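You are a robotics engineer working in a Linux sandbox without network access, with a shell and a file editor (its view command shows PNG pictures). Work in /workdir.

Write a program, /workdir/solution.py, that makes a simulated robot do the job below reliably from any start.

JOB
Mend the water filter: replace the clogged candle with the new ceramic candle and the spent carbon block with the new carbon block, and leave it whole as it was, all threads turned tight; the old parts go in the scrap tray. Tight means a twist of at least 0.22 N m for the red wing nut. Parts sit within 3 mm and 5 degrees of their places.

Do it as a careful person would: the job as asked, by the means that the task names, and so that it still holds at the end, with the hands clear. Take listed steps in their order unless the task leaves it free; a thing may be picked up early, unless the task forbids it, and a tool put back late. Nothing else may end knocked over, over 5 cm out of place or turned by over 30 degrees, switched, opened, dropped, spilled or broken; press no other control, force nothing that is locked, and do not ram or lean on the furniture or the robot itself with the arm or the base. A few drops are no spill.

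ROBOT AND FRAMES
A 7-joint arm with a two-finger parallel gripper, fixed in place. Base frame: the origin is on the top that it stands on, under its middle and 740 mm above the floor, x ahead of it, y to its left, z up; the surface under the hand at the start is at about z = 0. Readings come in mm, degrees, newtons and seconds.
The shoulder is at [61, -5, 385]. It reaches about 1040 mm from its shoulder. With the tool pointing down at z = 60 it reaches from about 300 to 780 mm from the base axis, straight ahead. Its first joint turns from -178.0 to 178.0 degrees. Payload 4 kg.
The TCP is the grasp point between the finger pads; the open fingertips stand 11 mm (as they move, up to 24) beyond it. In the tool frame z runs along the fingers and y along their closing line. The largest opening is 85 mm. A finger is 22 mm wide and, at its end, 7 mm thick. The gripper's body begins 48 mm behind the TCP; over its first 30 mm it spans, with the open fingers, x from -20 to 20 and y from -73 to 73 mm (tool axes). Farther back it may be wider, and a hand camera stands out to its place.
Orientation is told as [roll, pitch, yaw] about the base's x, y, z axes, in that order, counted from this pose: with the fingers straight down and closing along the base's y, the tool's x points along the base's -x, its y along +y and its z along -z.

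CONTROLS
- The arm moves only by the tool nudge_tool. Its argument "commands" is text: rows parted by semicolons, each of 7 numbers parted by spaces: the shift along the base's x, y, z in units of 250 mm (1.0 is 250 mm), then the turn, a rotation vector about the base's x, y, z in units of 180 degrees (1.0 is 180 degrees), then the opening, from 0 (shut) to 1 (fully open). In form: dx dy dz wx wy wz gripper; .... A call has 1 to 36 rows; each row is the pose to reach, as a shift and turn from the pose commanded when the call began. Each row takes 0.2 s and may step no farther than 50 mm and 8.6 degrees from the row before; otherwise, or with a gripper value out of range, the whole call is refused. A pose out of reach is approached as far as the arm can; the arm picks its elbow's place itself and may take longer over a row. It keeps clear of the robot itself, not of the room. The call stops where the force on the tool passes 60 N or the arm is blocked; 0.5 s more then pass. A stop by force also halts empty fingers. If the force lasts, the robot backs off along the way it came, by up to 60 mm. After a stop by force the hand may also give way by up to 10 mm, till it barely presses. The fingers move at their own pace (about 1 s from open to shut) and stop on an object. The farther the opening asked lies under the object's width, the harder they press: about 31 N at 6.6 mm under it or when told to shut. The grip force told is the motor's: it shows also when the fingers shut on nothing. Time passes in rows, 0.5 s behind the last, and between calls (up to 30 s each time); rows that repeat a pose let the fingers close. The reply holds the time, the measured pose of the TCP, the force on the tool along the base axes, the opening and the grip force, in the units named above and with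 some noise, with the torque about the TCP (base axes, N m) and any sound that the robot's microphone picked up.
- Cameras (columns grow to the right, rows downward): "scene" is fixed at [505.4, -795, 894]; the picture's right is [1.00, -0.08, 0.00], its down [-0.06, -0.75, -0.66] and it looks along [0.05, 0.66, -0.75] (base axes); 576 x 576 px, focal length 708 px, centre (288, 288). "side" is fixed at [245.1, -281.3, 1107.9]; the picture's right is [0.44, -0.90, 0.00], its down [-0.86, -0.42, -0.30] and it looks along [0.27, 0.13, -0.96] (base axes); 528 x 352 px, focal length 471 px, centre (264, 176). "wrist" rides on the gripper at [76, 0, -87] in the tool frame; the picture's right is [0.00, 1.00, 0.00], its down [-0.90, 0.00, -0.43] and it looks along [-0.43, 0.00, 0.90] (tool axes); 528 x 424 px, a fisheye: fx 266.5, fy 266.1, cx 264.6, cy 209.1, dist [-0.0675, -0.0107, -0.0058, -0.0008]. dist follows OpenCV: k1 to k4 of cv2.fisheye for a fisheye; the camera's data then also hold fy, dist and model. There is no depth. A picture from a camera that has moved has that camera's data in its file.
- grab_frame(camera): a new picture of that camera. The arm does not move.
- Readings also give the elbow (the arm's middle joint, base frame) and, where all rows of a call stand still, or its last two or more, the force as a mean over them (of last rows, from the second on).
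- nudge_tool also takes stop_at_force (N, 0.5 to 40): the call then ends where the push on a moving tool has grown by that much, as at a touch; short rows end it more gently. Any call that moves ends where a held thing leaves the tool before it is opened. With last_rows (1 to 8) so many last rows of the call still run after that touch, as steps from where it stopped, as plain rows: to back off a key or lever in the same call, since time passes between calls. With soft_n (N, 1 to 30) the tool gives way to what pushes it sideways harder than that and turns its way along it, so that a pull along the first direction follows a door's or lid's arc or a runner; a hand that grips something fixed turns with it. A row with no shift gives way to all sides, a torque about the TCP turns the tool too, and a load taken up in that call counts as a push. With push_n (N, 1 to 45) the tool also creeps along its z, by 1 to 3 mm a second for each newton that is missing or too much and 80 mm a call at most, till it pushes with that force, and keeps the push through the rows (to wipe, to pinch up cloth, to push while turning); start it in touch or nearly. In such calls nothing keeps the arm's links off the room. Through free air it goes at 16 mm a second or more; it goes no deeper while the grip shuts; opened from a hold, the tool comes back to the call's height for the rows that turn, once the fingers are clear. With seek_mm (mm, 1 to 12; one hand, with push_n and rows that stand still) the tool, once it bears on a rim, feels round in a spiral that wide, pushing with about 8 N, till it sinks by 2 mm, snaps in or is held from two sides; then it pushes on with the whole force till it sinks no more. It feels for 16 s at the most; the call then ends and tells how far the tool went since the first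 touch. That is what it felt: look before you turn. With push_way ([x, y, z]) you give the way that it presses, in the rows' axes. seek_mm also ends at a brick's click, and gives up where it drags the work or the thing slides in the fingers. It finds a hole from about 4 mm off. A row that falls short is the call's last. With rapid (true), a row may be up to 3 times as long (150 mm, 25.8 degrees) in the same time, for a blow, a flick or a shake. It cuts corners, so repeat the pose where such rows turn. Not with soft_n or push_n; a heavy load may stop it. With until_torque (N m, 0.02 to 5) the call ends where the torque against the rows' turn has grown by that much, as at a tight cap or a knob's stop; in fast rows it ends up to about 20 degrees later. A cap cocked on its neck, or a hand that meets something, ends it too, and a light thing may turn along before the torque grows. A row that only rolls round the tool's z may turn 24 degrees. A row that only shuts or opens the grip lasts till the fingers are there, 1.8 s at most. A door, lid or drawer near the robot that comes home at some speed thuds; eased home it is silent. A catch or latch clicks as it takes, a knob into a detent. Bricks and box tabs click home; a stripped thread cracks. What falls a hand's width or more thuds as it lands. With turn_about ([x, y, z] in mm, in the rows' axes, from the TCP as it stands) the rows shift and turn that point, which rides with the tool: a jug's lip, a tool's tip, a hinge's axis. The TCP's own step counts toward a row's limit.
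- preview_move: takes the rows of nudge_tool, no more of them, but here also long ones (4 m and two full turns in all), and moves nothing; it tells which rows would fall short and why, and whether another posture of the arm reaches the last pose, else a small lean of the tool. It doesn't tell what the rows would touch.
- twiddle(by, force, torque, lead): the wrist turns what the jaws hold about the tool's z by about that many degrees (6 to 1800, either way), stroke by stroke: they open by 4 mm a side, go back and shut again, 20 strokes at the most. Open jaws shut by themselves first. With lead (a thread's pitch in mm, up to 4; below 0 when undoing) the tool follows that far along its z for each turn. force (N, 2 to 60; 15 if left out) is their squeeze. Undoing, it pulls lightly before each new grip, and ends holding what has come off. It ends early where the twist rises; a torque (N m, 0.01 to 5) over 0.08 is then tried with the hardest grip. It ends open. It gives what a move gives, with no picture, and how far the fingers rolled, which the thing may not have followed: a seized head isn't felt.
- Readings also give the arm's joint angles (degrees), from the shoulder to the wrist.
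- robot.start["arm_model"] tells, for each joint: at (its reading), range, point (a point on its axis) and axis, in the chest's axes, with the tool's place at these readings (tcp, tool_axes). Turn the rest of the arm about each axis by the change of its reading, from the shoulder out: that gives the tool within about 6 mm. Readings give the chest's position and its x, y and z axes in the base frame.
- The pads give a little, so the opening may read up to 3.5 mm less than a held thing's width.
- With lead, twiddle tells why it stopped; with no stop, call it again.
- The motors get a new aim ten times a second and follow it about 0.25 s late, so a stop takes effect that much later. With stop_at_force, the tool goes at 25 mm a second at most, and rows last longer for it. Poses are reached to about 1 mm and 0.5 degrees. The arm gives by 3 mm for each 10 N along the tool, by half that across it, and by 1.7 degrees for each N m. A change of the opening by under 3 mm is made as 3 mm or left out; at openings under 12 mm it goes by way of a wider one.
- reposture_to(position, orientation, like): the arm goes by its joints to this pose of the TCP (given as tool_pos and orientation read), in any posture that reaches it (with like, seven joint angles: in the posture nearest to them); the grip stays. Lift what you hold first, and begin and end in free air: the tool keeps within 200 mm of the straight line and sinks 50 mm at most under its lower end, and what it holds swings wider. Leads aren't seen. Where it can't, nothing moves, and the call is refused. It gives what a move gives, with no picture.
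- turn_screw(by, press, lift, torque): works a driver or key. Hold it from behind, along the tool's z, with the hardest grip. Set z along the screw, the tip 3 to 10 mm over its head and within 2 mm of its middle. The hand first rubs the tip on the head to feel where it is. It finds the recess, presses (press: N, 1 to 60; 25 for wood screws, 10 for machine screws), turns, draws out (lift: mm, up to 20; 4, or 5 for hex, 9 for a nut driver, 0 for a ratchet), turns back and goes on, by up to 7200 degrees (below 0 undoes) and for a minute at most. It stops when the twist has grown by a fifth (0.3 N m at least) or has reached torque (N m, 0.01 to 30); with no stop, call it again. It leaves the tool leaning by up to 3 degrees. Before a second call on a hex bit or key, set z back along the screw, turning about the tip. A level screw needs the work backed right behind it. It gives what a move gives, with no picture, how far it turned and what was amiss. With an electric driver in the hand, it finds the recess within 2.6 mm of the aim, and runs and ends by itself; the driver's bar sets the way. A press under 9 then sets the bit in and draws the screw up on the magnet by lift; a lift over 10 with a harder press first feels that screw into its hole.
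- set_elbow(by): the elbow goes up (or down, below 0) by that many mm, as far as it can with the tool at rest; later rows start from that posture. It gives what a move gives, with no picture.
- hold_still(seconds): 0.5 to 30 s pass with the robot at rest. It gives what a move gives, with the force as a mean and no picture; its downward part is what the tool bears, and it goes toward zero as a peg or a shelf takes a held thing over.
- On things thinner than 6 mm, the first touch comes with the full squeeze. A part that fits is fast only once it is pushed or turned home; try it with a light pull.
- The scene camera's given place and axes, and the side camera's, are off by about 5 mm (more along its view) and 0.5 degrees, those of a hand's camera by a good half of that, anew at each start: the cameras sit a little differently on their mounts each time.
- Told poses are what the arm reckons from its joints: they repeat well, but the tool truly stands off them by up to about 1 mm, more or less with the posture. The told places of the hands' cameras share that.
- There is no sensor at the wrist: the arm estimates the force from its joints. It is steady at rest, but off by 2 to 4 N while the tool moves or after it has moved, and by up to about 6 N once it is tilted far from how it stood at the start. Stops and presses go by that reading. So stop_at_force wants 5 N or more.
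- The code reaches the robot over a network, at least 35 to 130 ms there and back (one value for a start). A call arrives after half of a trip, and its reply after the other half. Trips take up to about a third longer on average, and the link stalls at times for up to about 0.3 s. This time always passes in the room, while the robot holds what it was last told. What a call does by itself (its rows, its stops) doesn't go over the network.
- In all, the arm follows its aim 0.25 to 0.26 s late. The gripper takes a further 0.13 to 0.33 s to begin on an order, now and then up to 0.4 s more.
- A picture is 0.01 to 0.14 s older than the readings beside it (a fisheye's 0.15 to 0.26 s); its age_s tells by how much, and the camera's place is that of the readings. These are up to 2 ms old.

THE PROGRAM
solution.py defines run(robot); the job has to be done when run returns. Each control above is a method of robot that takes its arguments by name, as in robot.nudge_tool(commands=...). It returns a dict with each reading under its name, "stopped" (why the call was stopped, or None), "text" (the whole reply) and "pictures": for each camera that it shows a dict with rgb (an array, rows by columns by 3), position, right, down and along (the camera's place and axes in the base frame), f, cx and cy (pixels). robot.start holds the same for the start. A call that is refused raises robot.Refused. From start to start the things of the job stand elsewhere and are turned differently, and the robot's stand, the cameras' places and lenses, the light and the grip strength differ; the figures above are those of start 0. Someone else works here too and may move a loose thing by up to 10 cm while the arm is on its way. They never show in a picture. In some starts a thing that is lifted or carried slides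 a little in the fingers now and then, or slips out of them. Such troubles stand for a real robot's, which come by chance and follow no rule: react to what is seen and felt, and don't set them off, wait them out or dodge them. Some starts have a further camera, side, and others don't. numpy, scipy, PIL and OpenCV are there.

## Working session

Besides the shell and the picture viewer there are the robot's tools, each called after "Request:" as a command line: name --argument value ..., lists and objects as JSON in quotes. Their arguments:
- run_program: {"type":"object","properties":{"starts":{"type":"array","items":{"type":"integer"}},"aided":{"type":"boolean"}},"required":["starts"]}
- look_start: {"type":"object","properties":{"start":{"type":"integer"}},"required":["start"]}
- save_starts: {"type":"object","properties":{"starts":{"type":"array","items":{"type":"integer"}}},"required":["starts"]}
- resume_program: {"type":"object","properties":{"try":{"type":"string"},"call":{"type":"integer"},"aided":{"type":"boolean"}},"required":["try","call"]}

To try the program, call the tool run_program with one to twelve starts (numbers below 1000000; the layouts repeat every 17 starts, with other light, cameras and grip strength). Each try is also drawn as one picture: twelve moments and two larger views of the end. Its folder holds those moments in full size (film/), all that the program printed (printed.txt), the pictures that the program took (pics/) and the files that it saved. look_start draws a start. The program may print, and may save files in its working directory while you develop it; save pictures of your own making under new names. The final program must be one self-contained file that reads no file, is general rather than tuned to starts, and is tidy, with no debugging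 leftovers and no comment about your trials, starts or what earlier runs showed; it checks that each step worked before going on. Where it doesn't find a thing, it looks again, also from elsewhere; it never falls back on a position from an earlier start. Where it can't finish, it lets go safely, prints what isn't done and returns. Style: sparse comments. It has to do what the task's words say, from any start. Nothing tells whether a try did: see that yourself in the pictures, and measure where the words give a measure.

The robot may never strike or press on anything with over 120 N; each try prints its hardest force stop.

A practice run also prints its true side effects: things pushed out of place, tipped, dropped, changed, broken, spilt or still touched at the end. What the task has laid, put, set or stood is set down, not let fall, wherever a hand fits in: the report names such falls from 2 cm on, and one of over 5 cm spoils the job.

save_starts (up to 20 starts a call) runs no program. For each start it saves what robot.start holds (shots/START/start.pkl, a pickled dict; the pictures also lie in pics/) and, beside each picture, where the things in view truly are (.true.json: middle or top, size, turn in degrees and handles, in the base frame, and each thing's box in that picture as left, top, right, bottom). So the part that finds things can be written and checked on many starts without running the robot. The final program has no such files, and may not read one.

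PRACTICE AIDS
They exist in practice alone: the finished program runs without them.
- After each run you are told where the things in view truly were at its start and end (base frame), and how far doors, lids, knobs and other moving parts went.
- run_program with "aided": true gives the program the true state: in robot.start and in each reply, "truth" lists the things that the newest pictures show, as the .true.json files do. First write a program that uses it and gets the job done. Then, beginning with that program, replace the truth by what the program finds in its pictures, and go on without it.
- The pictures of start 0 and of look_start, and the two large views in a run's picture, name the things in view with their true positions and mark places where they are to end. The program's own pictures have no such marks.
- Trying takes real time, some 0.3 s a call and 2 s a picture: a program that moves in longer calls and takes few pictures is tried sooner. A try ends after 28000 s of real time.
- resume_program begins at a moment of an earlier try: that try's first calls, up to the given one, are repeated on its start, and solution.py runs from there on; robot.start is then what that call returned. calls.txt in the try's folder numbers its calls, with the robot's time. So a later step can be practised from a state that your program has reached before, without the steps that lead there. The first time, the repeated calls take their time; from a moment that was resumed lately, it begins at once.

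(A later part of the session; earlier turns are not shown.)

```bash
cd /workdir && cat src/d_eyes.py dev/spy.py dev/fault.py dev/ed.py dev/sheet.py; ls runs | tail -20
```

```text
# ---------------------------------------------------------------- looking

SURE, FOUND, CERTAIN = 0.25, 0.33, 0.42
FIRST_SWEEP = ((-40, 0, 12), (0, 0, 30), (40, 0, 12))
SECOND_SWEEP = ((-75, 150, 0), (-25, 150, 0), (25, 150, 0), (75, 150, 0))
CLOSE_VIEWS = ((-90, -15), (0, 30), (90, -15))
ROUND_THE_ROD = ((-135, 240), (-45, 270), (45, 225), (135, 270), (0, 225))


class Eyes:
    """Finds the things and keeps their poses in the room up to date."""

    def __init__(self, robot, hand, room):
        self.robot, self.hand, self.room = robot, hand, room
        self.mount = np.eye(4)
        self.ahead = azimuth(hand.pose[:3, 3])

    def look(self, camera="wrist"):
        self.hand.come_to_rest()
        picture = self.robot.grab_frame(camera=camera)["pictures"][camera]
        return View(picture, self.hand.pose, self.hand.gap, self.mount)

    def overview(self):
        return [self.look(camera) for camera in self.robot.start["pictures"] if camera != "wrist"]

    def is_free(self, T):
        return joints_for(T) is not None and self.room.clearances([T], self.hand.balls(), [self.hand.held]).min() > 15

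    def look_from(self, poses):
        """Views from those of the poses that the arm can get to."""
        views = []
        for T in filter(self.is_free, poses):
            with contextlib.suppress(NoWay):
                self.hand.travel(T)
                views.append(self.look())
        return views

    def look_at(self, point, distance, heading, slant=0):
        """A view of a point, with the tool's heading and tilt as near to those asked as can be."""
        options = [(abs(tilt - slant) + 0.2 * abs(way - heading) + 0.2 * more,
                    shift(*point) @ pointing(azimuth(point) + way, tilt) @ shift(-35, 0, -distance - more))
                   for tilt in (0, 15, -15, 30, -30, 45, 60) for way in range(-150, 151, 30) for more in (0, 70, 140)]
        options = [(cost + wrist_cost(joints_for(T)), T) for cost, T in options if joints_for(T) is not None]
        for _, T in sorted(options, key=lambda option: option[0]):
            if self.is_free(T):
                return self.look_from([T])
        return []

    def sweep(self, stations):
        poses = [shift(*SHOULDER[:2]) @ rz(self.ahead + pan) @ shift(480, 0, 400) @ pointing(heading, tilt)
                 for pan, heading, tilt in stations]
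        self.hand.rise_to(400)
        return self.look_from(poses[::1 if azimuth(self.hand.pose[:3, 3]) < self.ahead else -1]) + self.overview()

    def survey(self):
        room, hand = self.room, self.hand
        views = [View(picture, hand.pose, hand.gap) for picture in self.robot.start["pictures"].values()]
        for pose in guesses(views, room, room.base)[:1]:
            self.ahead = azimuth(pose[:3, 3])
        hand.open(85)
        views, near = [], []
        for stations in (FIRST_SWEEP, SECOND_SWEEP, FIRST_SWEEP):
            views = views[-6:] + self.sweep(stations)
            for pose in guesses(views, room, room.base)[:1]:
                room.assemble(pose)
                room.map_table(views)
                near = self.look_from([shift(*pose[:2, 3], z) @ pointing(azimuth(pose[:3, 3]) + spin) for spin, z in ROUND_THE_ROD])
            if len(near) >= 3 and self.calibrate(near):
                break
        else:
            raise GiveUp("the filter is not to be found")
        for view in views + near:
            view.mount(self.mount)
        self.find(room.tray, views + near)
        room.map_table(views)
        for part in room.new:
            self.find(part, views + near)
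        room.map_table(views)
        return True

    def calibrate(self, views):
        """Measure the whole filter and the mount of the hand's camera together, in views from all round the rod."""
        room = self.room
        whole, others = copy.copy(room.base), room.bells + room.old + [room.nut]
        whole.edges = np.concatenate([Base.edges, raised(Bar.edges, BAR_SEAT)])
        whole.screen += (box(-76, 76, -13, 13, BAR_SEAT, NUT_SEAT),)
        pose, _ = align_flat(views, whole, whole.pose, others)
        pose, offset, share = fit(views, whole, pose, others, pose, [3, 3, 0, 0, 0, 2], [3, 3, 3, 0.4, 0.4, 0.4],
                                  reaches=(7, 5, 3, 2, 1.5, 1.2, 1.2))
        room.assemble(max(pose, pose @ rz(180), key=lambda T: colour_share(views, room.base, T, [])))
        if share < 0.5:
            return False
        self.mount = inv(views[0].told) @ views[0].camera @ offset
        for view in views:
            view.mount(self.mount)
        rating, room.nut.pose = best_of([rate(views[-2:], room, room.nut, T) for T in room.perches(room.nut)])
        return rating > 0.7 * SURE

    def confirm(self, thing, views, sure=SURE):
        """Whether a thing shows about where it should be. Its pose is set right, unless it is known better."""
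        room = self.room
        rating, pose = rate(views, room, thing, thing.pose)
        corners = thing.edges["point"]
        known = room.base is thing or room.base is room.holder(thing.middle())
        if rating > sure and norm(apply(pose, corners) - apply(thing.pose, corners)).max() > 1.8 * known:
            room.move(thing, pose)
        return rating > sure

    def find(self, thing, views=()):
        """Search ever wider for a thing, and make sure of it from close by."""
        room, last, views, best = self.room, thing.pose, list(views), (0.0, None)
        searches = [list if views else lambda: self.look_round(last[:3, 3] * (1, 1, 0)),
                    lambda: self.sweep(SECOND_SWEEP), lambda: self.sweep(FIRST_SWEEP)]
        for search, hideout in zip(searches, (last, room.base.pose, room.tray.pose)):
            if best[0] < CERTAIN:
                views = (views + search())[-12:]
                hideouts = [shift(*hideout[:2, 3])] if thing in room.parts and hideout is not None else []
                for pose in guesses(views, room, thing) + hideouts:
                    if best[0] < CERTAIN:
                        best = best_of([best, self.examine(thing, pose)])
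        rating, pose = best
        if rating < FOUND:
            raise GiveUp("the %s is not to be found" % thing.name)
        if last is not None and max(lean(last), lean(pose)) < 20:
            turned = bearing((inv(pose) @ last)[:2, 0])
            pose = pose @ rz(turned if thing.is_round else 180 * round(turned / 180))
        room.move(thing, pose)

    def look_round(self, point):
        self.hand.rise_to(250)
        return self.look_at(point, 330, -90) + self.look_at(point, 330, 90)

    def examine(self, thing, guess):
        """The rating and the pose of a thing near a guess, by close views from three sides."""
        last, thing.pose = thing.pose, guess
        try:
            sides = CLOSE_VIEWS[::-1 if self.hand.spin() > 0 else 1]
            views = [view for heading, slant in sides for view in self.look_at(thing.middle(), 190, heading, slant)]
        finally:
            thing.pose = last
        return (locate if thing in self.room.parts else rate)(views, self.room, thing, guess) if views else (0.0, guess)

    def check(self, part):
        """Look whether a part is where it should be, else search for it. Returns how far it was off."""
        before, views = part.middle(), [self.look()]
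        holder = self.room.holder(before)
        holder_seen = holder is None or self.confirm(holder, views)
        if not self.confirm(part, views):
            if not holder_seen:
                self.find(holder)
            self.find(part)
        return norm(part.middle() - before)

    def check_load(self, holder=None):
        """Look how the held part sits between the pads, and where its holder is. Returns how far that was off."""
        hand, part, views = self.hand, self.hand.held, [self.look()]
        share, pose = rate_held(views, self.room, part, hand.pose)
        slide, sight = pose[:3, 3] - part.pose[:3, 3], unit(views[0].position - part.pose[:3, 3])
        spun = abs(bearing((inv(part.pose) @ pose)[:2, 0])) > 8
        if share > SURE and (norm(np.cross(slide, sight)) > 1.2 or abs(slide @ sight) > 2.5 or spun):
            part.pose = pose
            hand.take(part)
        if holder is None:
            return 0.0
        before = holder.middle()
        if not self.confirm(holder, views, 0.8 * SURE):
            self.find(holder)
        return norm(holder.middle() - before)


# ================= development only =================
import json, time
NAMES = {"wing nut": "red wing nut", "clamp bar": "clamp bar", "candle's bell": "filter bell", "carbon block's bell": "filter bell",
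         "clogged candle": "clogged candle", "spent carbon block": "spent carbon block", "new candle": "new ceramic candle", "new carbon block": "new carbon block",
         "scrap tray": "twin scrap"}
STATE = dict(truth=[], calls=0, clock=0, depth=0, tag="", t0=time.time())

class Spy:
    def __init__(self, robot):
        self._r = robot
        self.start, self.Refused = robot.start, robot.Refused
        self.f = open("calls.log", "w")
    def __getattr__(self, name):
        def call(**kw):
            try:
                o = getattr(self._r, name)(**kw)
            except self.Refused as e:
                dbg("REFUSED", name, kw, e); raise
            STATE["calls"] += 1
            if name == "grab_frame":
                STATE["truth"] = o.get("truth", [])
                job = STATE["job"]; h = job.hand
                with open("log.jsonl", "a") as f:
                    f.write(json.dumps(dict(tag=STATE["tag"], cam=kw["camera"], call=STATE["calls"], pose=h.pose.tolist(), gap=h.gap, held=h.held and h.held.name,
                                            truth=STATE["truth"], mount=job.eyes.mount.tolist(), room={t.name: t.pose.round(4).tolist() for t in job.room.things()},
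                                            position=list(map(float, o["pictures"][kw["camera"]]["position"])))) + "\n")
            elif "clock" in o:
                keys = ['clock','tool_pos','orientation','force','moment','finger_gap','gripper_force']
                ex = [l for l in o['text'].split('\n') if l.split(':')[0] not in keys + ['elbow','chest position','chest axes',"joints allow a turn about the tool's z of",'joint angles','mean force', 'stops so far']]
                STATE["clock"] = o["clock"]
                self.f.write("%d %s %s j=%s %s\n" % (STATE["calls"], name[:5], ' '.join(str(o.get(k)).replace(' ','') for k in keys), [round(v) for v in o.get('joint angles', [])], '; '.join(ex))); self.f.flush()
                if "leant" in o["text"] or "thud" in o["text"] or "crack" in o["text"]: dbg("!!", ex)
            return o
        return call

_print = print
def dbg(*a):
    with open("debug.txt", "a") as f: _print("%4d %4.0f" % (STATE["calls"], STATE["clock"]), "  " * STATE["depth"], *a, file=f)
def print(*a):
    dbg(*a); "Setback" in str(a[0]) or _print("[%d]" % STATE["calls"], *a)

def off_truth(thing):
    ts = [t for t in STATE["truth"] if t["name"] == NAMES.get(thing.name)]
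    if not ts or thing.pose is None: return ""
    if "centre" not in ts[0]: return "err %.1f" % norm(thing.pose[:2, 3] - ts[0]["top"][:2])
    t = min(ts, key=lambda t: norm(thing.middle() - t["centre"]))
    return "err %s tilt %s/%.0f" % ((thing.middle() - t["centre"]).round(1).tolist(), t["tilt"], lean(thing.pose))

def show(v):
    if isinstance(v, Thing): return v.name
    if isinstance(v, Hold): return "hold%d" % v.cost
    if isinstance(v, np.ndarray): return str(v[:3, 3].round(1).tolist()) + ("%.0f" % lean(v) if 0.5 < lean(v) < 179.5 else "") if v.shape == (4, 4) else str(v.round(1).tolist())
    if isinstance(v, (float, np.floating)): return "%.2f" % v
    if isinstance(v, (list, tuple)): return "(" + ",".join(show(x) for x in v) + ")"
    if isinstance(v, View): return "v"
    return str(v) if isinstance(v, (str, int, bool, np.bool_)) or v is None else "."

def traced(owner, name, enter=True):
    f = getattr(owner, name)
    def g(self, *a, **k):
        if enter: dbg(name, *map(show, a))
        old, STATE["tag"] = STATE["tag"], name + " " + " ".join(x.name for x in a if isinstance(x, Thing))
        STATE["depth"] += 1
        try:
            r = f(self, *a, **k)
        finally:
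            STATE["depth"] -= 1; STATE["tag"] = old
        things = [x for x in a if isinstance(x, Thing)] + ([self.hand.held] if name == "check_load" and self.hand.held else [])
        extra = [show(t.pose) + " " + off_truth(t) for t in things] if owner is Eyes else []
        if name == "check_load": extra.append("grip " + show(self.hand.grip))
        if name == "calibrate": extra.append("mount " + show(self.mount) + " base " + show(self.room.base.pose) + " %.1f nut " % bearing(self.room.base.pose[:2, 0]) + off_truth(self.room.nut))
        if name in ("turn_nut", "careful_stroke"): extra.append("nut z %.2f hand z %.2f twist %.2f gap %.1f" % (self.room.nut.pose[2, 3], self.hand.pose[2, 3], self.hand.twist, self.hand.gap))
        if owner is Eyes or not enter or r is not None: dbg("->" if enter else name, *([] if enter else map(show, a)), show(r), *extra)
        return r
    setattr(owner, name, g)
for n in ("find", "calibrate", "examine"): traced(Eyes, n)
for n in ("check", "check_load"): traced(Eyes, n, False)
for n in ("carry", "unscrew", "tighten", "inspect", "get_clear", "set_down"): traced(Job, n)
for n in ("turn_nut", "careful_stroke", "plan", "insert"): traced(Job, n, False)
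traced(Hand, "mean_twist", False)
_confirm, _rate, _guesses, _fit, _feel = Eyes.confirm, rate, guesses, fit, Hand.feel
def rate(*a):
    STATE["rated"] = _rate(*a); return STATE["rated"]
def guesses(views, room, thing):
    G = _guesses(views, room, thing); dbg("guesses", thing.name, len(views), *[show(T) for T in G]); return G
def fit(*a, **k):
    r = _fit(*a, **k)
    if "reaches" in k: dbg("calib share %.2f" % r[2])
    return r
def confirm(self, thing, views, *a):
    before = thing.pose; r = _confirm(self, thing, views, *a)
    dbg("confirm", thing.name, r, "%.2f" % STATE["rated"][0], "shift", (STATE["rated"][1] - before)[:2, 3].round(1).tolist(), off_truth(thing)); return r
Eyes.confirm = confirm
def feel(self, target, force=7.0):
    r = _feel(self, target, force)
    if not r: dbg("feel stop %.1f above aim" % (self.pose[2, 3] - target[2, 3]))
    return r
Hand.feel = feel
_init = Job.__init__
def init(self, robot):
    _init(self, robot); STATE["job"] = self
Job.__init__ = init
_run = run
def run(robot):
    try:
        _run(Spy(robot))
    finally:
        _print("sim %.0f s, real %.0f s" % (STATE["clock"], time.time() - STATE["t0"]))


# ================= development only: let go of carried parts in mid-move =================
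FAULT = dict(rng=None, armed=False, done=set(), lost=set(), p=0.5, extra=False, collect=False)

def drop_height(room, part, pose):
    balls = part.balls(); pts = apply(pose, balls[:, :3])
    for dz in range(0, 300, 5):
        p = pts - (0, 0, dz)
        if (p[:, 2] - balls[:, 3]).min() < 0 or min((t.distance(p) - 0.8 * balls[:, 3]).min() for t in room.things([part, room.stand])) < 0:
            return dz
    return 300

_swing = Hand.swing
def swing(self, target):
    if not (self.held and FAULT["armed"]):
        return _swing(self, target)
    part, rng = self.held, FAULT["rng"]
    way = joint_way(self.joints, joints_for(target), self.pose, 1)[0][:35] + [target]
    heights = np.array([drop_height(self.room, part, T @ self.grip) for T in way])
    near = np.array([self.room.base.distance((T @ self.grip)[None, :3, 3] * (1, 1, 0))[0] < 25 or self.room.holder((T @ self.grip)[:3, 3]) is not None for T in way])
    weight = (0.15 + (heights < 62)) * (heights < 170) * (1 + 3 * near) * 1.0
    steps = [(T[:3, 3] - self.aim[:3, 3], Rotation.from_matrix(T[:3, :3] @ self.aim[:3, :3].T).as_rotvec(degrees=True)) for T in way]
    turn = [np.degrees(Rotation.from_matrix(B[:3, :3] @ A[:3, :3].T).magnitude()) for A, B in zip([self.aim] + way, way)]
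    if not weight.any() or max(turn) > 8.5 or len(way) > 35:
        return _swing(self, target)
    k = rng.choice(len(way), p=weight / weight.sum())
    FAULT["armed"] = False
    wide = min(part.hold.width + 9, 85)
    text = "; ".join(" ".join("%.5f" % v for v in (*np.divide(d, 250), *np.divide(w, 180), (wide if i >= k else 0) / 85)) for i, (d, w) in enumerate(steps + steps[-1:] * (36 - len(steps) if len(steps) > 33 else 3)))
    try:
        self.read(self.robot.nudge_tool(commands=text))
    except self.robot.Refused:
        return _swing(self, target)
    self.opening, self.aim = wide, (self.pose if self.stopped else target)
    dbg("INJECT", part.name, "row %d/%d height %d at" % (k, len(way), heights[k]), show(way[k] @ self.grip))
    FAULT["fresh"] = part
    self.lose()
Hand.swing = swing

def true_entry(part):
    ts = [t for t in STATE["truth"] if t["name"] == NAMES[part.name]]
    twin = next(b for b in STATE["job"].room.bells if b is not part)
    if isinstance(part, Bell): ts = [t for t in ts if norm(twin.middle() - t["centre"]) > 20]
    return ts[0] if ts else None

_find = Eyes.find
def find(self, thing, views=()):
    if FAULT.pop("fresh", None) is not thing:
        return _find(self, thing, views)
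    STATE["tag"] = "drop " + thing.name
    self.look("scene"); t = true_entry(thing)
    if t is None:
        self.look(); t = true_entry(thing)
    dbg("LANDED", thing.name, t and (t["centre"], t["tilt"], t["foot_top_z"]), "base", t and apply(inv(self.room.base.pose), t["centre"]).round().tolist())
    if FAULT["collect"]:
        if t is None or t["centre"][2] < 0: raise GiveUp("gone")
        plain = t["tilt"] < 3 and (t["foot_top_z"][0] < 6 or norm(self.room.seat(thing)[:2, 3] - t["centre"][:2]) < 3)
        if plain:
            STATE["tag"] = ""
            return _find(self, thing, views)
        STATE["tag"] = "round " + thing.name
        self.look_round(thing.pose[:3, 3] * (1, 1, 0))
        thing.pose = shift(*t["centre"]) @ ry(t["tilt"]) @ shift(z=-thing.height / 2)
        STATE["tag"] = "odd " + thing.name
        point = np.array(t["centre"]) + FAULT["rng"].normal(size=3) * (15, 15, 5)
        for heading, slant in ((-90, -15), (90, -15), (0, 30)):
            self.look_at(point, 190, heading, slant)
        raise GiveUp("odd")
    try:
        _find(self, thing, views)
    finally:
        t2 = true_entry(thing) or t
        ok = t2 is not None and norm(thing.middle() - t2["centre"]) < 4 and min(abs(lean(thing.pose) - t2["tilt"]), abs(180 - lean(thing.pose) - t2["tilt"]) if isinstance(thing, Bar) else 99) < 8
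        dbg("RESULT", thing.name, "ok" if ok else "WRONG", show(thing.middle()), "%.0f" % lean(thing.pose), t2 and (t2["centre"], t2["tilt"]))
        if FAULT["extra"] and t2 is not None and (not ok or t2["tilt"] > 3):
            STATE["tag"] = "odd " + thing.name
            with contextlib.suppress(Setback):
                for heading in (-120, 0, 120):
                    self.look_at(np.array(t2["centre"]), 190, heading)
Eyes.find = find

_put = Job.put
def put(self, part, goal, place):
    key = (part.name, place)
    if key not in FAULT["done"] or FAULT["collect"]:
        FAULT["done"].add(key); FAULT["armed"] = FAULT["rng"].random() < FAULT["p"]
    try:
        return _put(self, part, goal, place)
    finally:
        FAULT["armed"] = False
Job.put = put

def _run(robot):
    FAULT["rng"] = np.random.default_rng(int(np.asarray(robot.start["pictures"]["wrist"]["rgb"], int).sum()))
    job = Job(robot)
    for name, part, action in job.steps():
        room = job.room
        inside = lambda p: p in FAULT["lost"] and room.holder(p.middle()) is room.base
        blocked = (name.startswith("fit") or name.startswith("put back")) and any(inside(p) for p in room.parts)
        blocked |= name == "put back the clamp bar" and any(b in FAULT["lost"] for b in room.bells)
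        blocked |= name == "put back the wing nut" and any(b in FAULT["lost"] for b in room.bells)
        if part in FAULT["lost"] or blocked or (FAULT["lost"] and name.split()[0] in ("tighten", "check")) or (name == "put back the wing nut" and room.bar in FAULT["lost"]):
            continue
        try:
            job.persist(part, action)
        except GiveUp as trouble:
            print("Stopped: %s at %s." % (trouble, name))
            if part is None or "found" in str(trouble): return
            FAULT["lost"].add(part)
            with contextlib.suppress(Setback):
                job.get_clear()
    print("Lost:", [p.name for p in FAULT["lost"]])
def sub(f,a,b):
    f='/workdir/src/'+f; s=open(f).read(); assert s.count(a)==1,(f,a[:60],s.count(a)); open(f,'w').write(s.replace(a,b))
def between(f,a,b,new):
    f='/workdir/src/'+f; s=open(f).read(); assert s.count(a)==1,(f,a,s.count(a)); i=s.index(a); j=s.index(b,i) if b else len(s); open(f,'w').write(s[:i]+new+s[j:])
"""sheet.py run idx... : contact sheet of logged pictures"""
import sys; sys.path.insert(0,'/workdir/dev')
from replay import *
from PIL import ImageDraw
def sheet(ims, labels, cols=5, w=396, out='/tmp/a.png'):
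    h=int(w*ims[0].size[1]/ims[0].size[0])
    W=Image.new('RGB',(w*cols,h*((len(ims)+cols-1)//cols)))
    for i,(im,l) in enumerate(zip(ims,labels)):
        im=im.resize((w,h),Image.LANCZOS); ImageDraw.Draw(im).text((3,3),l,fill=(255,255,0)); W.paste(im,(w*(i%cols),h*(i//cols)))
    W.save(out)
if __name__=='__main__':
    S=shots(sys.argv[1])
    if len(sys.argv)==2: print([(i,e['tag']) for i,e in enumerate(S) if e['tag']!='tighten'])
    else:
        idx=[int(a) for a in sys.argv[2:]]
        sheet([Image.open(S[i]['file']).convert('RGB') for i in idx],['%d %s'%(i,S[i]['tag']) for i in idx])
026_start60
027_start123
027_start124
027_start125
027_start126
027_start127
027_start128
027_start129
027_start130
027_start131
027_start132
027_start133
027_start134
028_start230
029_start135
029_start136
029_start137
029_start138
029_start139
029_start140
```

```bash
cd /workdir && awk '$1>=140 && $1<=260' runs/029_start135/debug.txt | cut -c1-220; echo; awk '$1>=155 && $1<=200' runs/029_start135/calls.log | cut -c1-220
```

```text
 141  313      turn_nut 180.00 2.20 True nut z 176.00 hand z 205.20 twist -0.03 gap 15.1
 147  321      check_load 0.00 [366.9, 359.0, 215.4] err [-0.1, 0.0, 0.4] tilt 0/0 grip [0.3, -0.0, 25.6]
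 148  325    !! ['heard: thud']
 148  325    INJECT wing nut row 1/11 height 40 at [398.7, 355.9, 200.4]3
 148  325  Setback: the wing nut slipped out.
 148  325  get_clear
 153  330  LANDED wing nut ([501.0, 256.0, 7.0], 124, [-6.0, 19.0]) base [-135.0, -103.0, 7.0]
 153  330  find wing nut ()
 159  348    guesses wing nut 2 [493.0, 256.7, 8.4]95 [505.8, 271.1, 6.9]85
 159  348    examine wing nut [493.0, 256.7, 8.4]95
 168  374    -> (0.50,[493.5, 255.6, 11.2]124) [560.1, 359.8, 189.5] err [59.1, 103.9, 191.5] tilt 124/0
 168  374  -> None [493.5, 255.6, 11.2]124 err [-0.1, 0.0, -0.8] tilt 124/124
 168  374  RESULT wing nut ok [500.9, 256.0, 6.2] 124 ([501.0, 256.0, 7.0], 124)
 168  374  carry wing nut table
 168  374    plan wing nut table ((hold60,[513.7, 256.8, 26.7]146,[562.2, 336.1, 4.0]30),table)
 173  392      confirm wing nut True 0.52 shift [-0.8, 0.1] err [-0.9, 0.0, -0.8] tilt 124/124
 173  392    check wing nut 0.82 [492.6, 255.7, 11.2]124 err [-0.9, 0.0, -0.8] tilt 124/124
 178  397    confirm wing nut True 0.42 shift [-0.8, -0.2] err [-1.7, -0.2, -0.8] tilt 124/124
 180  401  Setback: the fingers missed the wing nut.
 180  401  get_clear
 181  404  find wing nut ()
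 187  422    guesses wing nut 2 [488.6, 258.3, 8.4]95 [504.7, 245.3, 6.9]85
 187  422    examine wing nut [488.6, 258.3, 8.4]95
 198  449    -> (0.50,[491.0, 258.0, 11.2]124) [491.8, 255.5, 11.2]124 err [1.3, -2.2, -0.8] tilt 124/124
 198  449  -> None [491.0, 258.0, 11.2]124 err [0.5, 0.6, -0.8] tilt 124/124
 198  449  carry wing nut table
 198  449    plan wing nut table ((hold60,[511.2, 259.6, 26.7]146,[562.2, 336.1, 4.0]30),table)
 202  466      confirm wing nut True 0.52 shift [-0.7, -0.2] err [-0.2, 0.4, -0.8] tilt 124/124
 202  466    check wing nut 0.75 [490.3, 257.8, 11.2]124 err [-0.2, 0.4, -0.8] tilt 124/124
 207  471    confirm wing nut True 0.45 shift [-0.4, 0.5] err [-0.6, 0.7, -0.8] tilt 124/124
 209  475  Setback: the fingers missed the wing nut.
 209  475  get_clear
 210  478  find wing nut ()
 217  497    guesses wing nut 2 [484.1, 258.5, 8.4]95 [500.2, 245.1, 6.9]85
 217  497    examine wing nut [484.1, 258.5, 8.4]95
 227  523    -> (0.50,[486.7, 258.0, 11.2]124) [490.0, 258.3, 11.2]124 err [3.4, 0.7, -0.8] tilt 124/124
 227  523  -> None [486.7, 258.0, 11.2]124 err [0.1, 0.7, -0.8] tilt 124/124
 227  523  carry wing nut table
 227  523    plan wing nut table ((hold60,[506.9, 259.8, 26.7]146,[562.2, 336.1, 4.0]30),table)
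 230  538      confirm wing nut True 0.52 shift [-1.1, -0.4] err [-1.0, 0.2, -0.8] tilt 124/124
 230  538    check wing nut 1.20 [485.6, 257.6, 11.2]124 err [-1.0, 0.2, -0.8] tilt 124/124
 234  543    confirm wing nut True 0.43 shift [-0.4, 0.5] err [-1.4, 0.7, -0.8] tilt 124/124
 236  546  Setback: the fingers missed the wing nut.
 236  546  get_clear
 237  549  find wing nut ()
 243  567    guesses wing nut 2 [481.9, 254.8, 8.4]95
 243  567    examine wing nut [481.9, 254.8, 8.4]95
 252  592    -> (0.51,[484.5, 254.7, 11.2]124) [485.1, 258.1, 11.2]124 err [0.6, 3.7, -0.8] tilt 124/124
 252  592  -> None [484.5, 254.7, 11.2]124 err [-0.0, 0.4, -0.8] tilt 124/124
 252  592  carry wing nut table
 252  592    plan wing nut table ((hold60,[504.7, 256.4, 26.7]146,[562.2, 336.1, 4.0]30),table)
 256  608      confirm wing nut True 0.53 shift [-0.9, -0.2] err [-0.9, -0.0, -0.8] tilt 124/124
 256  608    check wing nut 0.97 [483.6, 254.5, 11.2]124 err [-0.9, -0.0, -0.8] tilt 124/124
 260  613    confirm wing nut True 0.44 shift [0.2, 0.1] err [-0.7, 0.2, -0.8] tilt 124/124

155 hold_ 336.1 [539.4,388.2,330.3] [0.2,0.0,125.9] [0.8,0.9,-2.8] [-0.36,0.39,0.12] 52.4 0.0 j=[39, 47, 1, 50, 0, 84, -93] 
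157 repos 346.6 [579.9,331.4,330.1] [0.2,-0.1,-54.3] [-0.3,1.7,-1.5] [-0.43,0.42,0.07] 52.4 0.0 j=[31, 46, -3, 50, 2, 83, 92] 
158 hold_ 347.7 [579.8,331.4,329.8] [0.1,-0.1,-54.3] [-0.2,1.6,-1.6] [-0.42,0.43,0.07] 52.4 0.1 j=[31, 46, -3, 50, 2, 83, 92] 
160 repos 354.2 [494.2,270.0,200.2] [-0.2,-15.0,-59.9] [0.6,1.4,-1.7] [-0.28,0.26,-0.05] 52.4 0.0 j=[42, 42, 2, 88, 17, 55, 69] 
161 hold_ 355.2 [494.2,270.2,200.1] [-0.3,-15.0,-59.9] [0.6,1.5,-1.6] [-0.29,0.26,-0.05] 52.4 0.0 j=[42, 42, 2, 88, 17, 55, 69] 
163 repos 359.8 [564.7,148.3,154.9] [-0.1,29.9,-59.9] [0.3,1.6,-0.7] [-0.14,0.28,-0.07] 52.4 0.1 j=[1, 55, -1, 76, -27, 67, 133] 
164 hold_ 360.9 [564.7,148.4,155.0] [-0.1,29.9,-59.9] [0.4,1.8,-0.8] [-0.16,0.29,-0.06] 52.4 0.1 j=[1, 55, -1, 76, -27, 67, 133] 
166 repos 372.5 [509.5,243.6,200.2] [-0.2,-14.9,120.4] [0.4,1.6,-0.7] [-0.25,0.13,-0.08] 52.4 0.1 j=[20, 41, 1, 89, -19, 54, -67] 
167 hold_ 373.5 [509.5,243.6,200.1] [-0.2,-14.9,120.4] [0.1,1.9,-0.8] [-0.27,0.09,-0.08] 52.4 0.1 j=[20, 41, 1, 89, -19, 54, -67] 
169 nudge 386.1 [509.4,243.6,200.1] [-0.2,-14.9,120.4] [0.3,1.9,-0.7] [-0.29,0.13,-0.09] 64.3 0.0 j=[20, 41, 1, 89, -19, 54, -67] 
170 repos 389.9 [513.2,257.1,81.5] [-0.1,-34.0,-176.8] [1.8,-0.7,-0.9] [0.02,0.59,-0.13] 64.3 0.0 j=[23, 75, -1, 44, -10, 93, -17] 
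171 hold_ 391.0 [513.3,256.6,82.0] [-0.1,-33.9,-176.8] [1.4,-0.9,-0.8] [-0.03,0.5,-0.08] 64.3 0.0 j=[23, 75, -1, 44, -10, 93, -17] 
172 hold_ 392.0 [513.3,256.6,81.9] [-0.1,-34.0,-176.8] [1.4,-1.1,-0.7] [-0.01,0.49,-0.09] 64.3 0.1 j=[23, 75, -1, 44, -10, 93, -17] 
174 nudge 392.9 [512.8,256.5,71.8] [0.0,-34.0,-176.8] [2.6,-0.3,-1.7] [-0.06,0.73,-0.07] 64.3 0.1 j=[23, 76, -1, 44, -10, 92, -17] 
175 nudge 395.3 [512.6,256.3,26.4] [0.0,-34.0,-176.8] [2.9,-1.2,-1.6] [0.02,0.75,0.0] 64.3 0.0 j=[23, 81, 0, 42, -10, 90, -17] 
176 hold_ 396.4 [512.7,256.4,26.9] [-0.1,-33.9,-176.8] [2.9,-1.1,-1.6] [0.01,0.75,0.01] 64.3 0.0 j=[23, 81, 0, 42, -10, 90, -17] 
177 hold_ 397.4 [512.6,256.4,26.8] [0.0,-34.0,-176.8] [2.7,-1.1,-1.6] [0.01,0.73,0.01] 64.3 0.0 j=[23, 81, 0, 42, -10, 90, -17] 
179 nudge 399.8 [513.0,257.3,28.4] [-0.2,-33.9,-176.8] [4.0,-0.4,1.5] [-0.04,0.85,-0.13] 12.8 26.7 j=[23, 80, -1, 42, -10, 90, -17] 
180 nudge 401.3 [512.9,256.8,26.5] [-0.1,-34.0,-176.9] [3.6,-1.0,-2.2] [-0.06,0.84,-0.05] 64.8 0.0 j=[23, 81, 0, 42, -10, 90, -17] 
181 nudge 404.3 [512.5,256.8,250.6] [-0.1,-34.0,-176.8] [2.8,0.7,-2.6] [-0.15,0.71,-0.07] 64.8 0.1 j=[22, 62, -1, 41, -11, 109, -21] 
182 repos 409.0 [473.9,285.3,329.6] [0.2,0.1,120.7] [0.6,1.7,-1.4] [-0.37,0.11,-0.03] 64.8 0.0 j=[35, 30, 1, 81, -1, 70, -93] 
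183 hold_ 410.0 [473.9,285.4,329.3] [0.2,0.1,120.8] [0.6,1.7,-1.5] [-0.36,0.11,-0.03] 64.8 0.0 j=[35, 30, 1, 81, -1, 70, -93] 
185 repos 420.7 [509.1,225.4,329.8] [0.2,0.0,-59.4] [0.2,0.7,-0.9] [-0.14,0.32,-0.06] 64.8 0.0 j=[27, 30, 0, 81, 0, 69, 94] 
186 hold_ 421.7 [509.0,225.4,329.8] [0.2,0.0,-59.4] [0.2,0.7,-0.8] [-0.16,0.31,-0.06] 64.8 0.1 j=[27, 30, 0, 81, 0, 69, 94] 
188 repos 427.4 [489.0,271.4,199.9] [0.0,-14.9,-59.4] [0.1,0.5,-1.8] [-0.22,0.16,-0.13] 64.8 0.1 j=[42, 41, 2, 89, 17, 54, 69] 
189 hold_ 428.4 [489.6,272.1,200.5] [0.0,-14.9,-59.5] [0.9,1.8,-3.4] [-0.31,0.2,-0.26] 64.8 0.0 j=[42, 41, 2, 89, 17, 54, 69] 
190 hold_ 429.5 [489.7,272.1,200.6] [0.0,-14.9,-59.5] [0.9,1.4,-3.5] [-0.27,0.2,-0.25] 64.8 0.0 j=[42, 41, 2, 89, 17, 54, 69] 
192 repos 434.0 [561.3,150.9,155.2] [-0.3,29.8,-59.7] [-0.2,1.2,0.7] [-0.2,0.18,-0.1] 64.8 0.1 j=[1, 54, -2, 76, -27, 67, 133] 
193 hold_ 435.1 [561.1,151.5,154.5] [-0.1,30.0,-59.5] [0.0,0.6,-0.8] [-0.13,0.16,-0.03] 64.8 0.2 j=[1, 55, -2, 76, -27, 67, 133] 
194 hold_ 436.1 [561.2,151.5,154.7] [-0.1,30.0,-59.5] [0.2,0.6,-0.9] [-0.13,0.17,-0.02] 64.8 0.2 j=[1, 55, -2, 76, -27, 67, 133] 
196 repos 447.7 [505.5,245.7,200.1] [-0.1,-15.2,120.6] [0.6,1.2,-0.4] [-0.29,0.31,0.03] 64.8 0.1 j=[20, 41, 1, 89, -19, 54, -67] 
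197 hold_ 448.8 [505.6,245.7,200.1] [-0.1,-15.2,120.6] [0.4,1.1,-0.4] [-0.28,0.29,0.02] 64.8 0.2 j=[20, 41, 1, 89, -19, 54, -67] 
199 repos 463.5 [510.5,259.6,81.3] [-0.1,-34.2,-175.8] [3.3,-0.1,-1.9] [-0.2,0.68,-0.04] 64.8 0.0 j=[23, 75, -1, 44, -10, 93, -17] 
200 hold_ 464.6 [510.7,259.8,82.0] [-0.1,-34.1,-175.8] [3.0,0.2,-2.5] [-0.18,0.74,-0.08] 64.8 0.2 j=[23, 75, -1, 44, -10, 93, -17] 
```

```bash
cd /workdir && awk '$1>=660 && $1<=780' runs/029_start135/debug.txt | cut -c1-220; echo ------; awk '$1>=205 && $1<=300' runs/029_start140/debug.txt | cut -c1-220; echo; awk '$1>=228 && $1<=242' runs/029_start140/calls.log | cut -c1-260
```

```text
 663 1482  LANDED spent carbon block ([497.0, 400.0, 54.0], 0, [0.0, 107.0]) base [6.0, -136.0, 54.0]
 663 1482  find spent carbon block ()
 669 1499    guesses spent carbon block 2 [496.8, 400.4, 0.0] [580.4, 357.4, 20.4]90 [453.4, 466.6, 20.4]90
 669 1499    examine spent carbon block [496.8, 400.4, 0.0]
 678 1517    -> (0.65,[496.7, 400.2, 0.0]) [499.5, 399.6, 55.2] err [2.6, -0.4, 54.7] tilt 0/0
 678 1517  -> None [496.7, 400.2, 0.0] err [-0.3, 0.2, -0.5] tilt 0/0
 678 1517  RESULT spent carbon block ok [496.7, 400.2, 53.5] 0 ([497.0, 400.0, 54.0], 0)
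 678 1517  carry spent carbon block tray
 678 1517    plan spent carbon block tray ((hold0,[496.7, 400.2, 86.0],[500.0, 400.0, 0.0]),table)
 682 1534      confirm spent carbon block True 0.60 shift [0.1, -0.0] err [-0.2, 0.2, -0.5] tilt 0/0
 682 1534    check spent carbon block 0.07 [496.8, 400.2, 0.0] err [-0.2, 0.2, -0.5] tilt 0/0
 687 1539    confirm spent carbon block True 0.59 shift [-0.1, 0.2] err [-0.4, 0.4, -0.5] tilt 0/0
 692 1545    check_load 0.00 [496.6, 400.2, 55.4] err [-0.4, 0.2, -0.1] tilt 0/0 grip [0.0, 0.3, 86.0]
 696 1548    check_load None 0.00 [499.5, 399.6, 54.9] err [-0.5, -0.4, 0.4] tilt 0/0 grip [0.0, 0.3, 86.0]
 698 1553    feel stop 5.8 above aim
 704 1558      confirm spent carbon block True 0.61 shift [0.2, 0.5] err [-0.5, -0.2, -0.5] tilt 0/0
 704 1558    check spent carbon block 0.50 [500.5, 400.8, 0.0] err [-0.5, -0.2, -0.5] tilt 0/0
 704 1558  -> False
 704 1558  carry spent carbon block tray
 704 1558    plan spent carbon block tray ((hold0,[500.5, 400.8, 86.0],[500.0, 400.0, 0.0]),table)
 708 1564      confirm spent carbon block True 0.61 shift [0.0, -0.1] err [-0.5, -0.4, -0.5] tilt 0/0
 708 1564    check spent carbon block 0.14 [500.5, 400.6, 0.0] err [-0.5, -0.4, -0.5] tilt 0/0
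 713 1569    confirm spent carbon block True 0.61 shift [-0.1, -0.0] err [-0.5, -0.4, -0.5] tilt 0/0
 717 1574    check_load 0.00 [500.2, 400.6, 54.5] err [0.2, 0.6, -0.0] tilt 0/0 grip [0.4, 0.0, 86.4]
 720 1576    check_load None 0.00 [500.1, 400.5, 55.1] err [0.1, 0.5, -0.4] tilt 0/0 grip [0.4, 0.0, 86.4]
 722 1581    feel stop 6.0 above aim
 728 1586      confirm spent carbon block True 0.60 shift [-0.4, -1.2] err [-0.2, -0.5, -0.5] tilt 0/0
 728 1586    check spent carbon block 1.24 [499.8, 399.5, 0.0] err [-0.2, -0.5, -0.5] tilt 0/0
 728 1586  -> False
 728 1586  carry spent carbon block tray
 728 1586    plan spent carbon block tray ((hold0,[499.8, 399.5, 86.0],[500.0, 400.0, 0.0]),table)
 731 1590      confirm spent carbon block True 0.60 shift [-0.0, 0.0] err [-0.2, -0.5, -0.5] tilt 0/0
 731 1590    check spent carbon block 0.01 [499.8, 399.5, 0.0] err [-0.2, -0.5, -0.5] tilt 0/0
 735 1595    confirm spent carbon block True 0.62 shift [-0.1, 0.2] err [-0.3, -0.3, -0.5] tilt 0/0
 740 1601    check_load 0.00 [496.0, 395.9, 23.8] err [-0.9, -0.2, -0.7] tilt 1/0 grip [-5.1, -0.2, 116.8]
 743 1603    check_load 0.00 [495.5, 396.3, 55.2] err [-0.5, 0.2, -0.3] tilt 1/0 grip [-5.1, -0.2, 116.8]
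 744 1607    feel stop 5.9 above aim
 747 1611  Setback: the spent carbon block hangs too loosely.
 747 1611  get_clear
 748 1612  find spent carbon block ()
 754 1630    guesses spent carbon block 2 [500.1, 399.0, 0.0] [556.8, 461.0, 20.4]90 [449.6, 459.1, 20.4]90
 754 1630    examine spent carbon block [500.1, 399.0, 0.0]
 764 1650    -> (0.64,[500.1, 398.9, 0.0]) [499.5, 400.4, 0.0] err [-0.5, 1.4, -0.5] tilt 0/0
 764 1650  -> None [500.1, 398.9, 0.0] err [0.1, -0.1, -0.5] tilt 0/0
 764 1650  carry spent carbon block tray
 764 1650    plan spent carbon block tray ((hold0,[500.1, 398.9, 86.0],[500.0, 400.0, 0.0]),table)
 767 1666      confirm spent carbon block True 0.62 shift [-0.1, 0.5] err [-0.1, 0.4, -0.5] tilt 0/0
 767 1666    check spent carbon block 0.53 [499.9, 399.4, 0.0] err [-0.1, 0.4, -0.5] tilt 0/0
 772 1672    confirm spent carbon block True 0.60 shift [0.1, -0.2] err [0.0, 0.2, -0.5] tilt 0/0
 777 1677    check_load 0.00 [499.5, 399.5, 55.3] err [-0.5, 0.5, -0.2] tilt 0/0 grip [-0.4, 0.0, 85.8]
 780 1680    check_load None 0.00 [499.5, 399.5, 55.2] err [-0.5, 0.5, -0.3] tilt 0/0 grip [-0.4, 0.0, 85.8]
------
 209  466    guesses candle's bell 2 [128.7, -27.7, 29.9]90 [606.6, 137.3, 0.0] [137.7, -0.6, 0.0]
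 209  466    examine candle's bell [128.7, -27.7, 29.9]90
 218  498    -> (0.37,[212.5, 67.1, 29.9]90) [396.0, -214.4, 190.1] 
 218  498    examine candle's bell [606.6, 137.3, 0.0]
 228  530    -> (0.24,[604.4, 45.2, 82.5]37) [396.0, -214.4, 190.1] 
 228  530    examine candle's bell [137.7, -0.6, 0.0]
 238  565    -> (0.44,[212.2, 67.0, 29.9]90) [396.0, -214.4, 190.1] 
 238  565  -> None [212.2, 67.0, 29.9]90 
 238  565  RESULT candle's bell WRONG [168.3, 15.8, 29.9] 90 None
 238  565  carry candle's bell table
 238  565    plan candle's bell table ((hold85,[168.9, 8.3, 43.1]132,[360.0, 200.0, 0.0]),table)
 243  584      confirm candle's bell True 0.25 shift [-0.0, 1.1] 
 243  584    check candle's bell 0.89 [212.2, 68.1, 29.9]90 
 245  587    feel stop 35.3 above aim
 245  587  Setback: the hand met something on its way to the candle's bell.
 245  587  get_clear
 246  589  find candle's bell ()
 252  614    guesses candle's bell 2 [208.1, 72.2, 29.9]90 [268.9, -9.5, 29.9]90 [150.0, -4.7, 0.0]
 252  614    examine candle's bell [208.1, 72.2, 29.9]90
 261  646    -> (0.41,[209.0, 73.0, 29.9]90) [212.2, 68.1, 29.9]90 
 261  646    examine candle's bell [268.9, -9.5, 29.9]90
 270  679    -> (0.33,[208.5, 72.7, 29.9]90) [212.2, 68.1, 29.9]90 
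 270  679    examine candle's bell [150.0, -4.7, 0.0]
 281  713    -> (0.37,[208.9, 73.1, 29.9]90) [212.2, 68.1, 29.9]90 
 281  713    examine candle's bell [212.2, 68.1, 0.0]
 290  746    -> (0.43,[208.2, 73.3, 29.9]90) [212.2, 68.1, 29.9]90 
 290  746  -> None [208.2, 73.3, 29.9]90 
 290  746  carry candle's bell table
 290  746    plan candle's bell table ((hold85,[167.6, 12.7, 43.1]132,[360.0, 200.0, 0.0]),table)
 293  762      confirm candle's bell True 0.27 shift [0.7, 0.7] 
 293  762    check candle's bell 1.00 [208.8, 74.0, 29.9]90 
 295  765    feel stop 37.1 above aim
 295  765  Setback: the hand met something on its way to the candle's bell.
 295  765  get_clear
 296  767  find candle's bell ()

229 repos 540.9 [170.0,54.9,249.5] [0.2,-29.9,-120.4] [-1.4,-1.5,0.7] [0.26,0.1,0.25] 67.6 0.0 j=[46, 15, 1, 135, 8, 59, 9] 
230 hold_ 542.0 [170.5,55.2,249.5] [0.1,-29.9,-120.3] [-0.9,-1.9,0.6] [0.35,0.18,0.27] 67.6 0.1 j=[46, 15, 1, 135, 8, 59, 9] 
231 hold_ 543.2 [170.5,55.2,249.5] [0.1,-29.9,-120.3] [-0.9,-1.8,0.6] [0.35,0.17,0.27] 67.6 0.0 j=[46, 15, 1, 135, 8, 59, 9] 
233 repos 553.4 [179.8,71.3,241.9] [0.2,14.9,59.5] [-0.1,-1.6,0.5] [0.12,-0.08,0.06] 67.6 0.1 j=[44, 5, 4, 141, 6, 48, -165] 
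234 hold_ 554.5 [179.7,71.2,241.8] [0.2,15.0,59.5] [0.0,-1.6,0.6] [0.11,-0.08,0.05] 67.6 0.1 j=[44, 5, 4, 141, 6, 48, -165] 
236 repos 563.8 [170.1,-56.1,249.4] [0.4,-29.9,119.5] [1.1,-0.3,-0.9] [0.26,0.13,0.03] 67.6 0.0 j=[-44, 15, 2, 135, -9, 59, -8] 
237 hold_ 564.9 [170.1,-56.1,249.4] [0.4,-29.9,119.5] [1.1,-0.3,-0.8] [0.25,0.12,0.02] 67.6 0.1 j=[-44, 15, 2, 135, -8, 59, -8] 
239 repos 577.5 [168.8,-23.1,239.4] [-34.1,-21.2,177.1] [0.3,-0.1,0.8] [0.07,-0.39,-0.13] 67.6 0.0 j=[-47, 23, 0, 136, -13, 60, 48] 
240 repos 581.8 [168.5,8.1,98.4] [-46.7,13.8,-145.3] [0.4,0.8,0.4] [0.03,-0.37,0.03] 67.6 0.0 j=[-47, 58, 0, 136, -27, 36, 116] 
241 hold_ 582.9 [168.9,8.0,98.4] [-46.6,13.8,-145.3] [0.3,0.7,0.4] [0.04,-0.37,0.01] 67.6 0.0 j=[-47, 58, 0, 136, -27, 36, 116] 
242 hold_ 584.0 [168.8,8.0,98.4] [-46.6,13.8,-145.3] [0.4,0.7,0.4] [0.03,-0.37,0.02] 67.6 0.2 j=[-47, 58, 0, 136, -27, 36, 116] 
```

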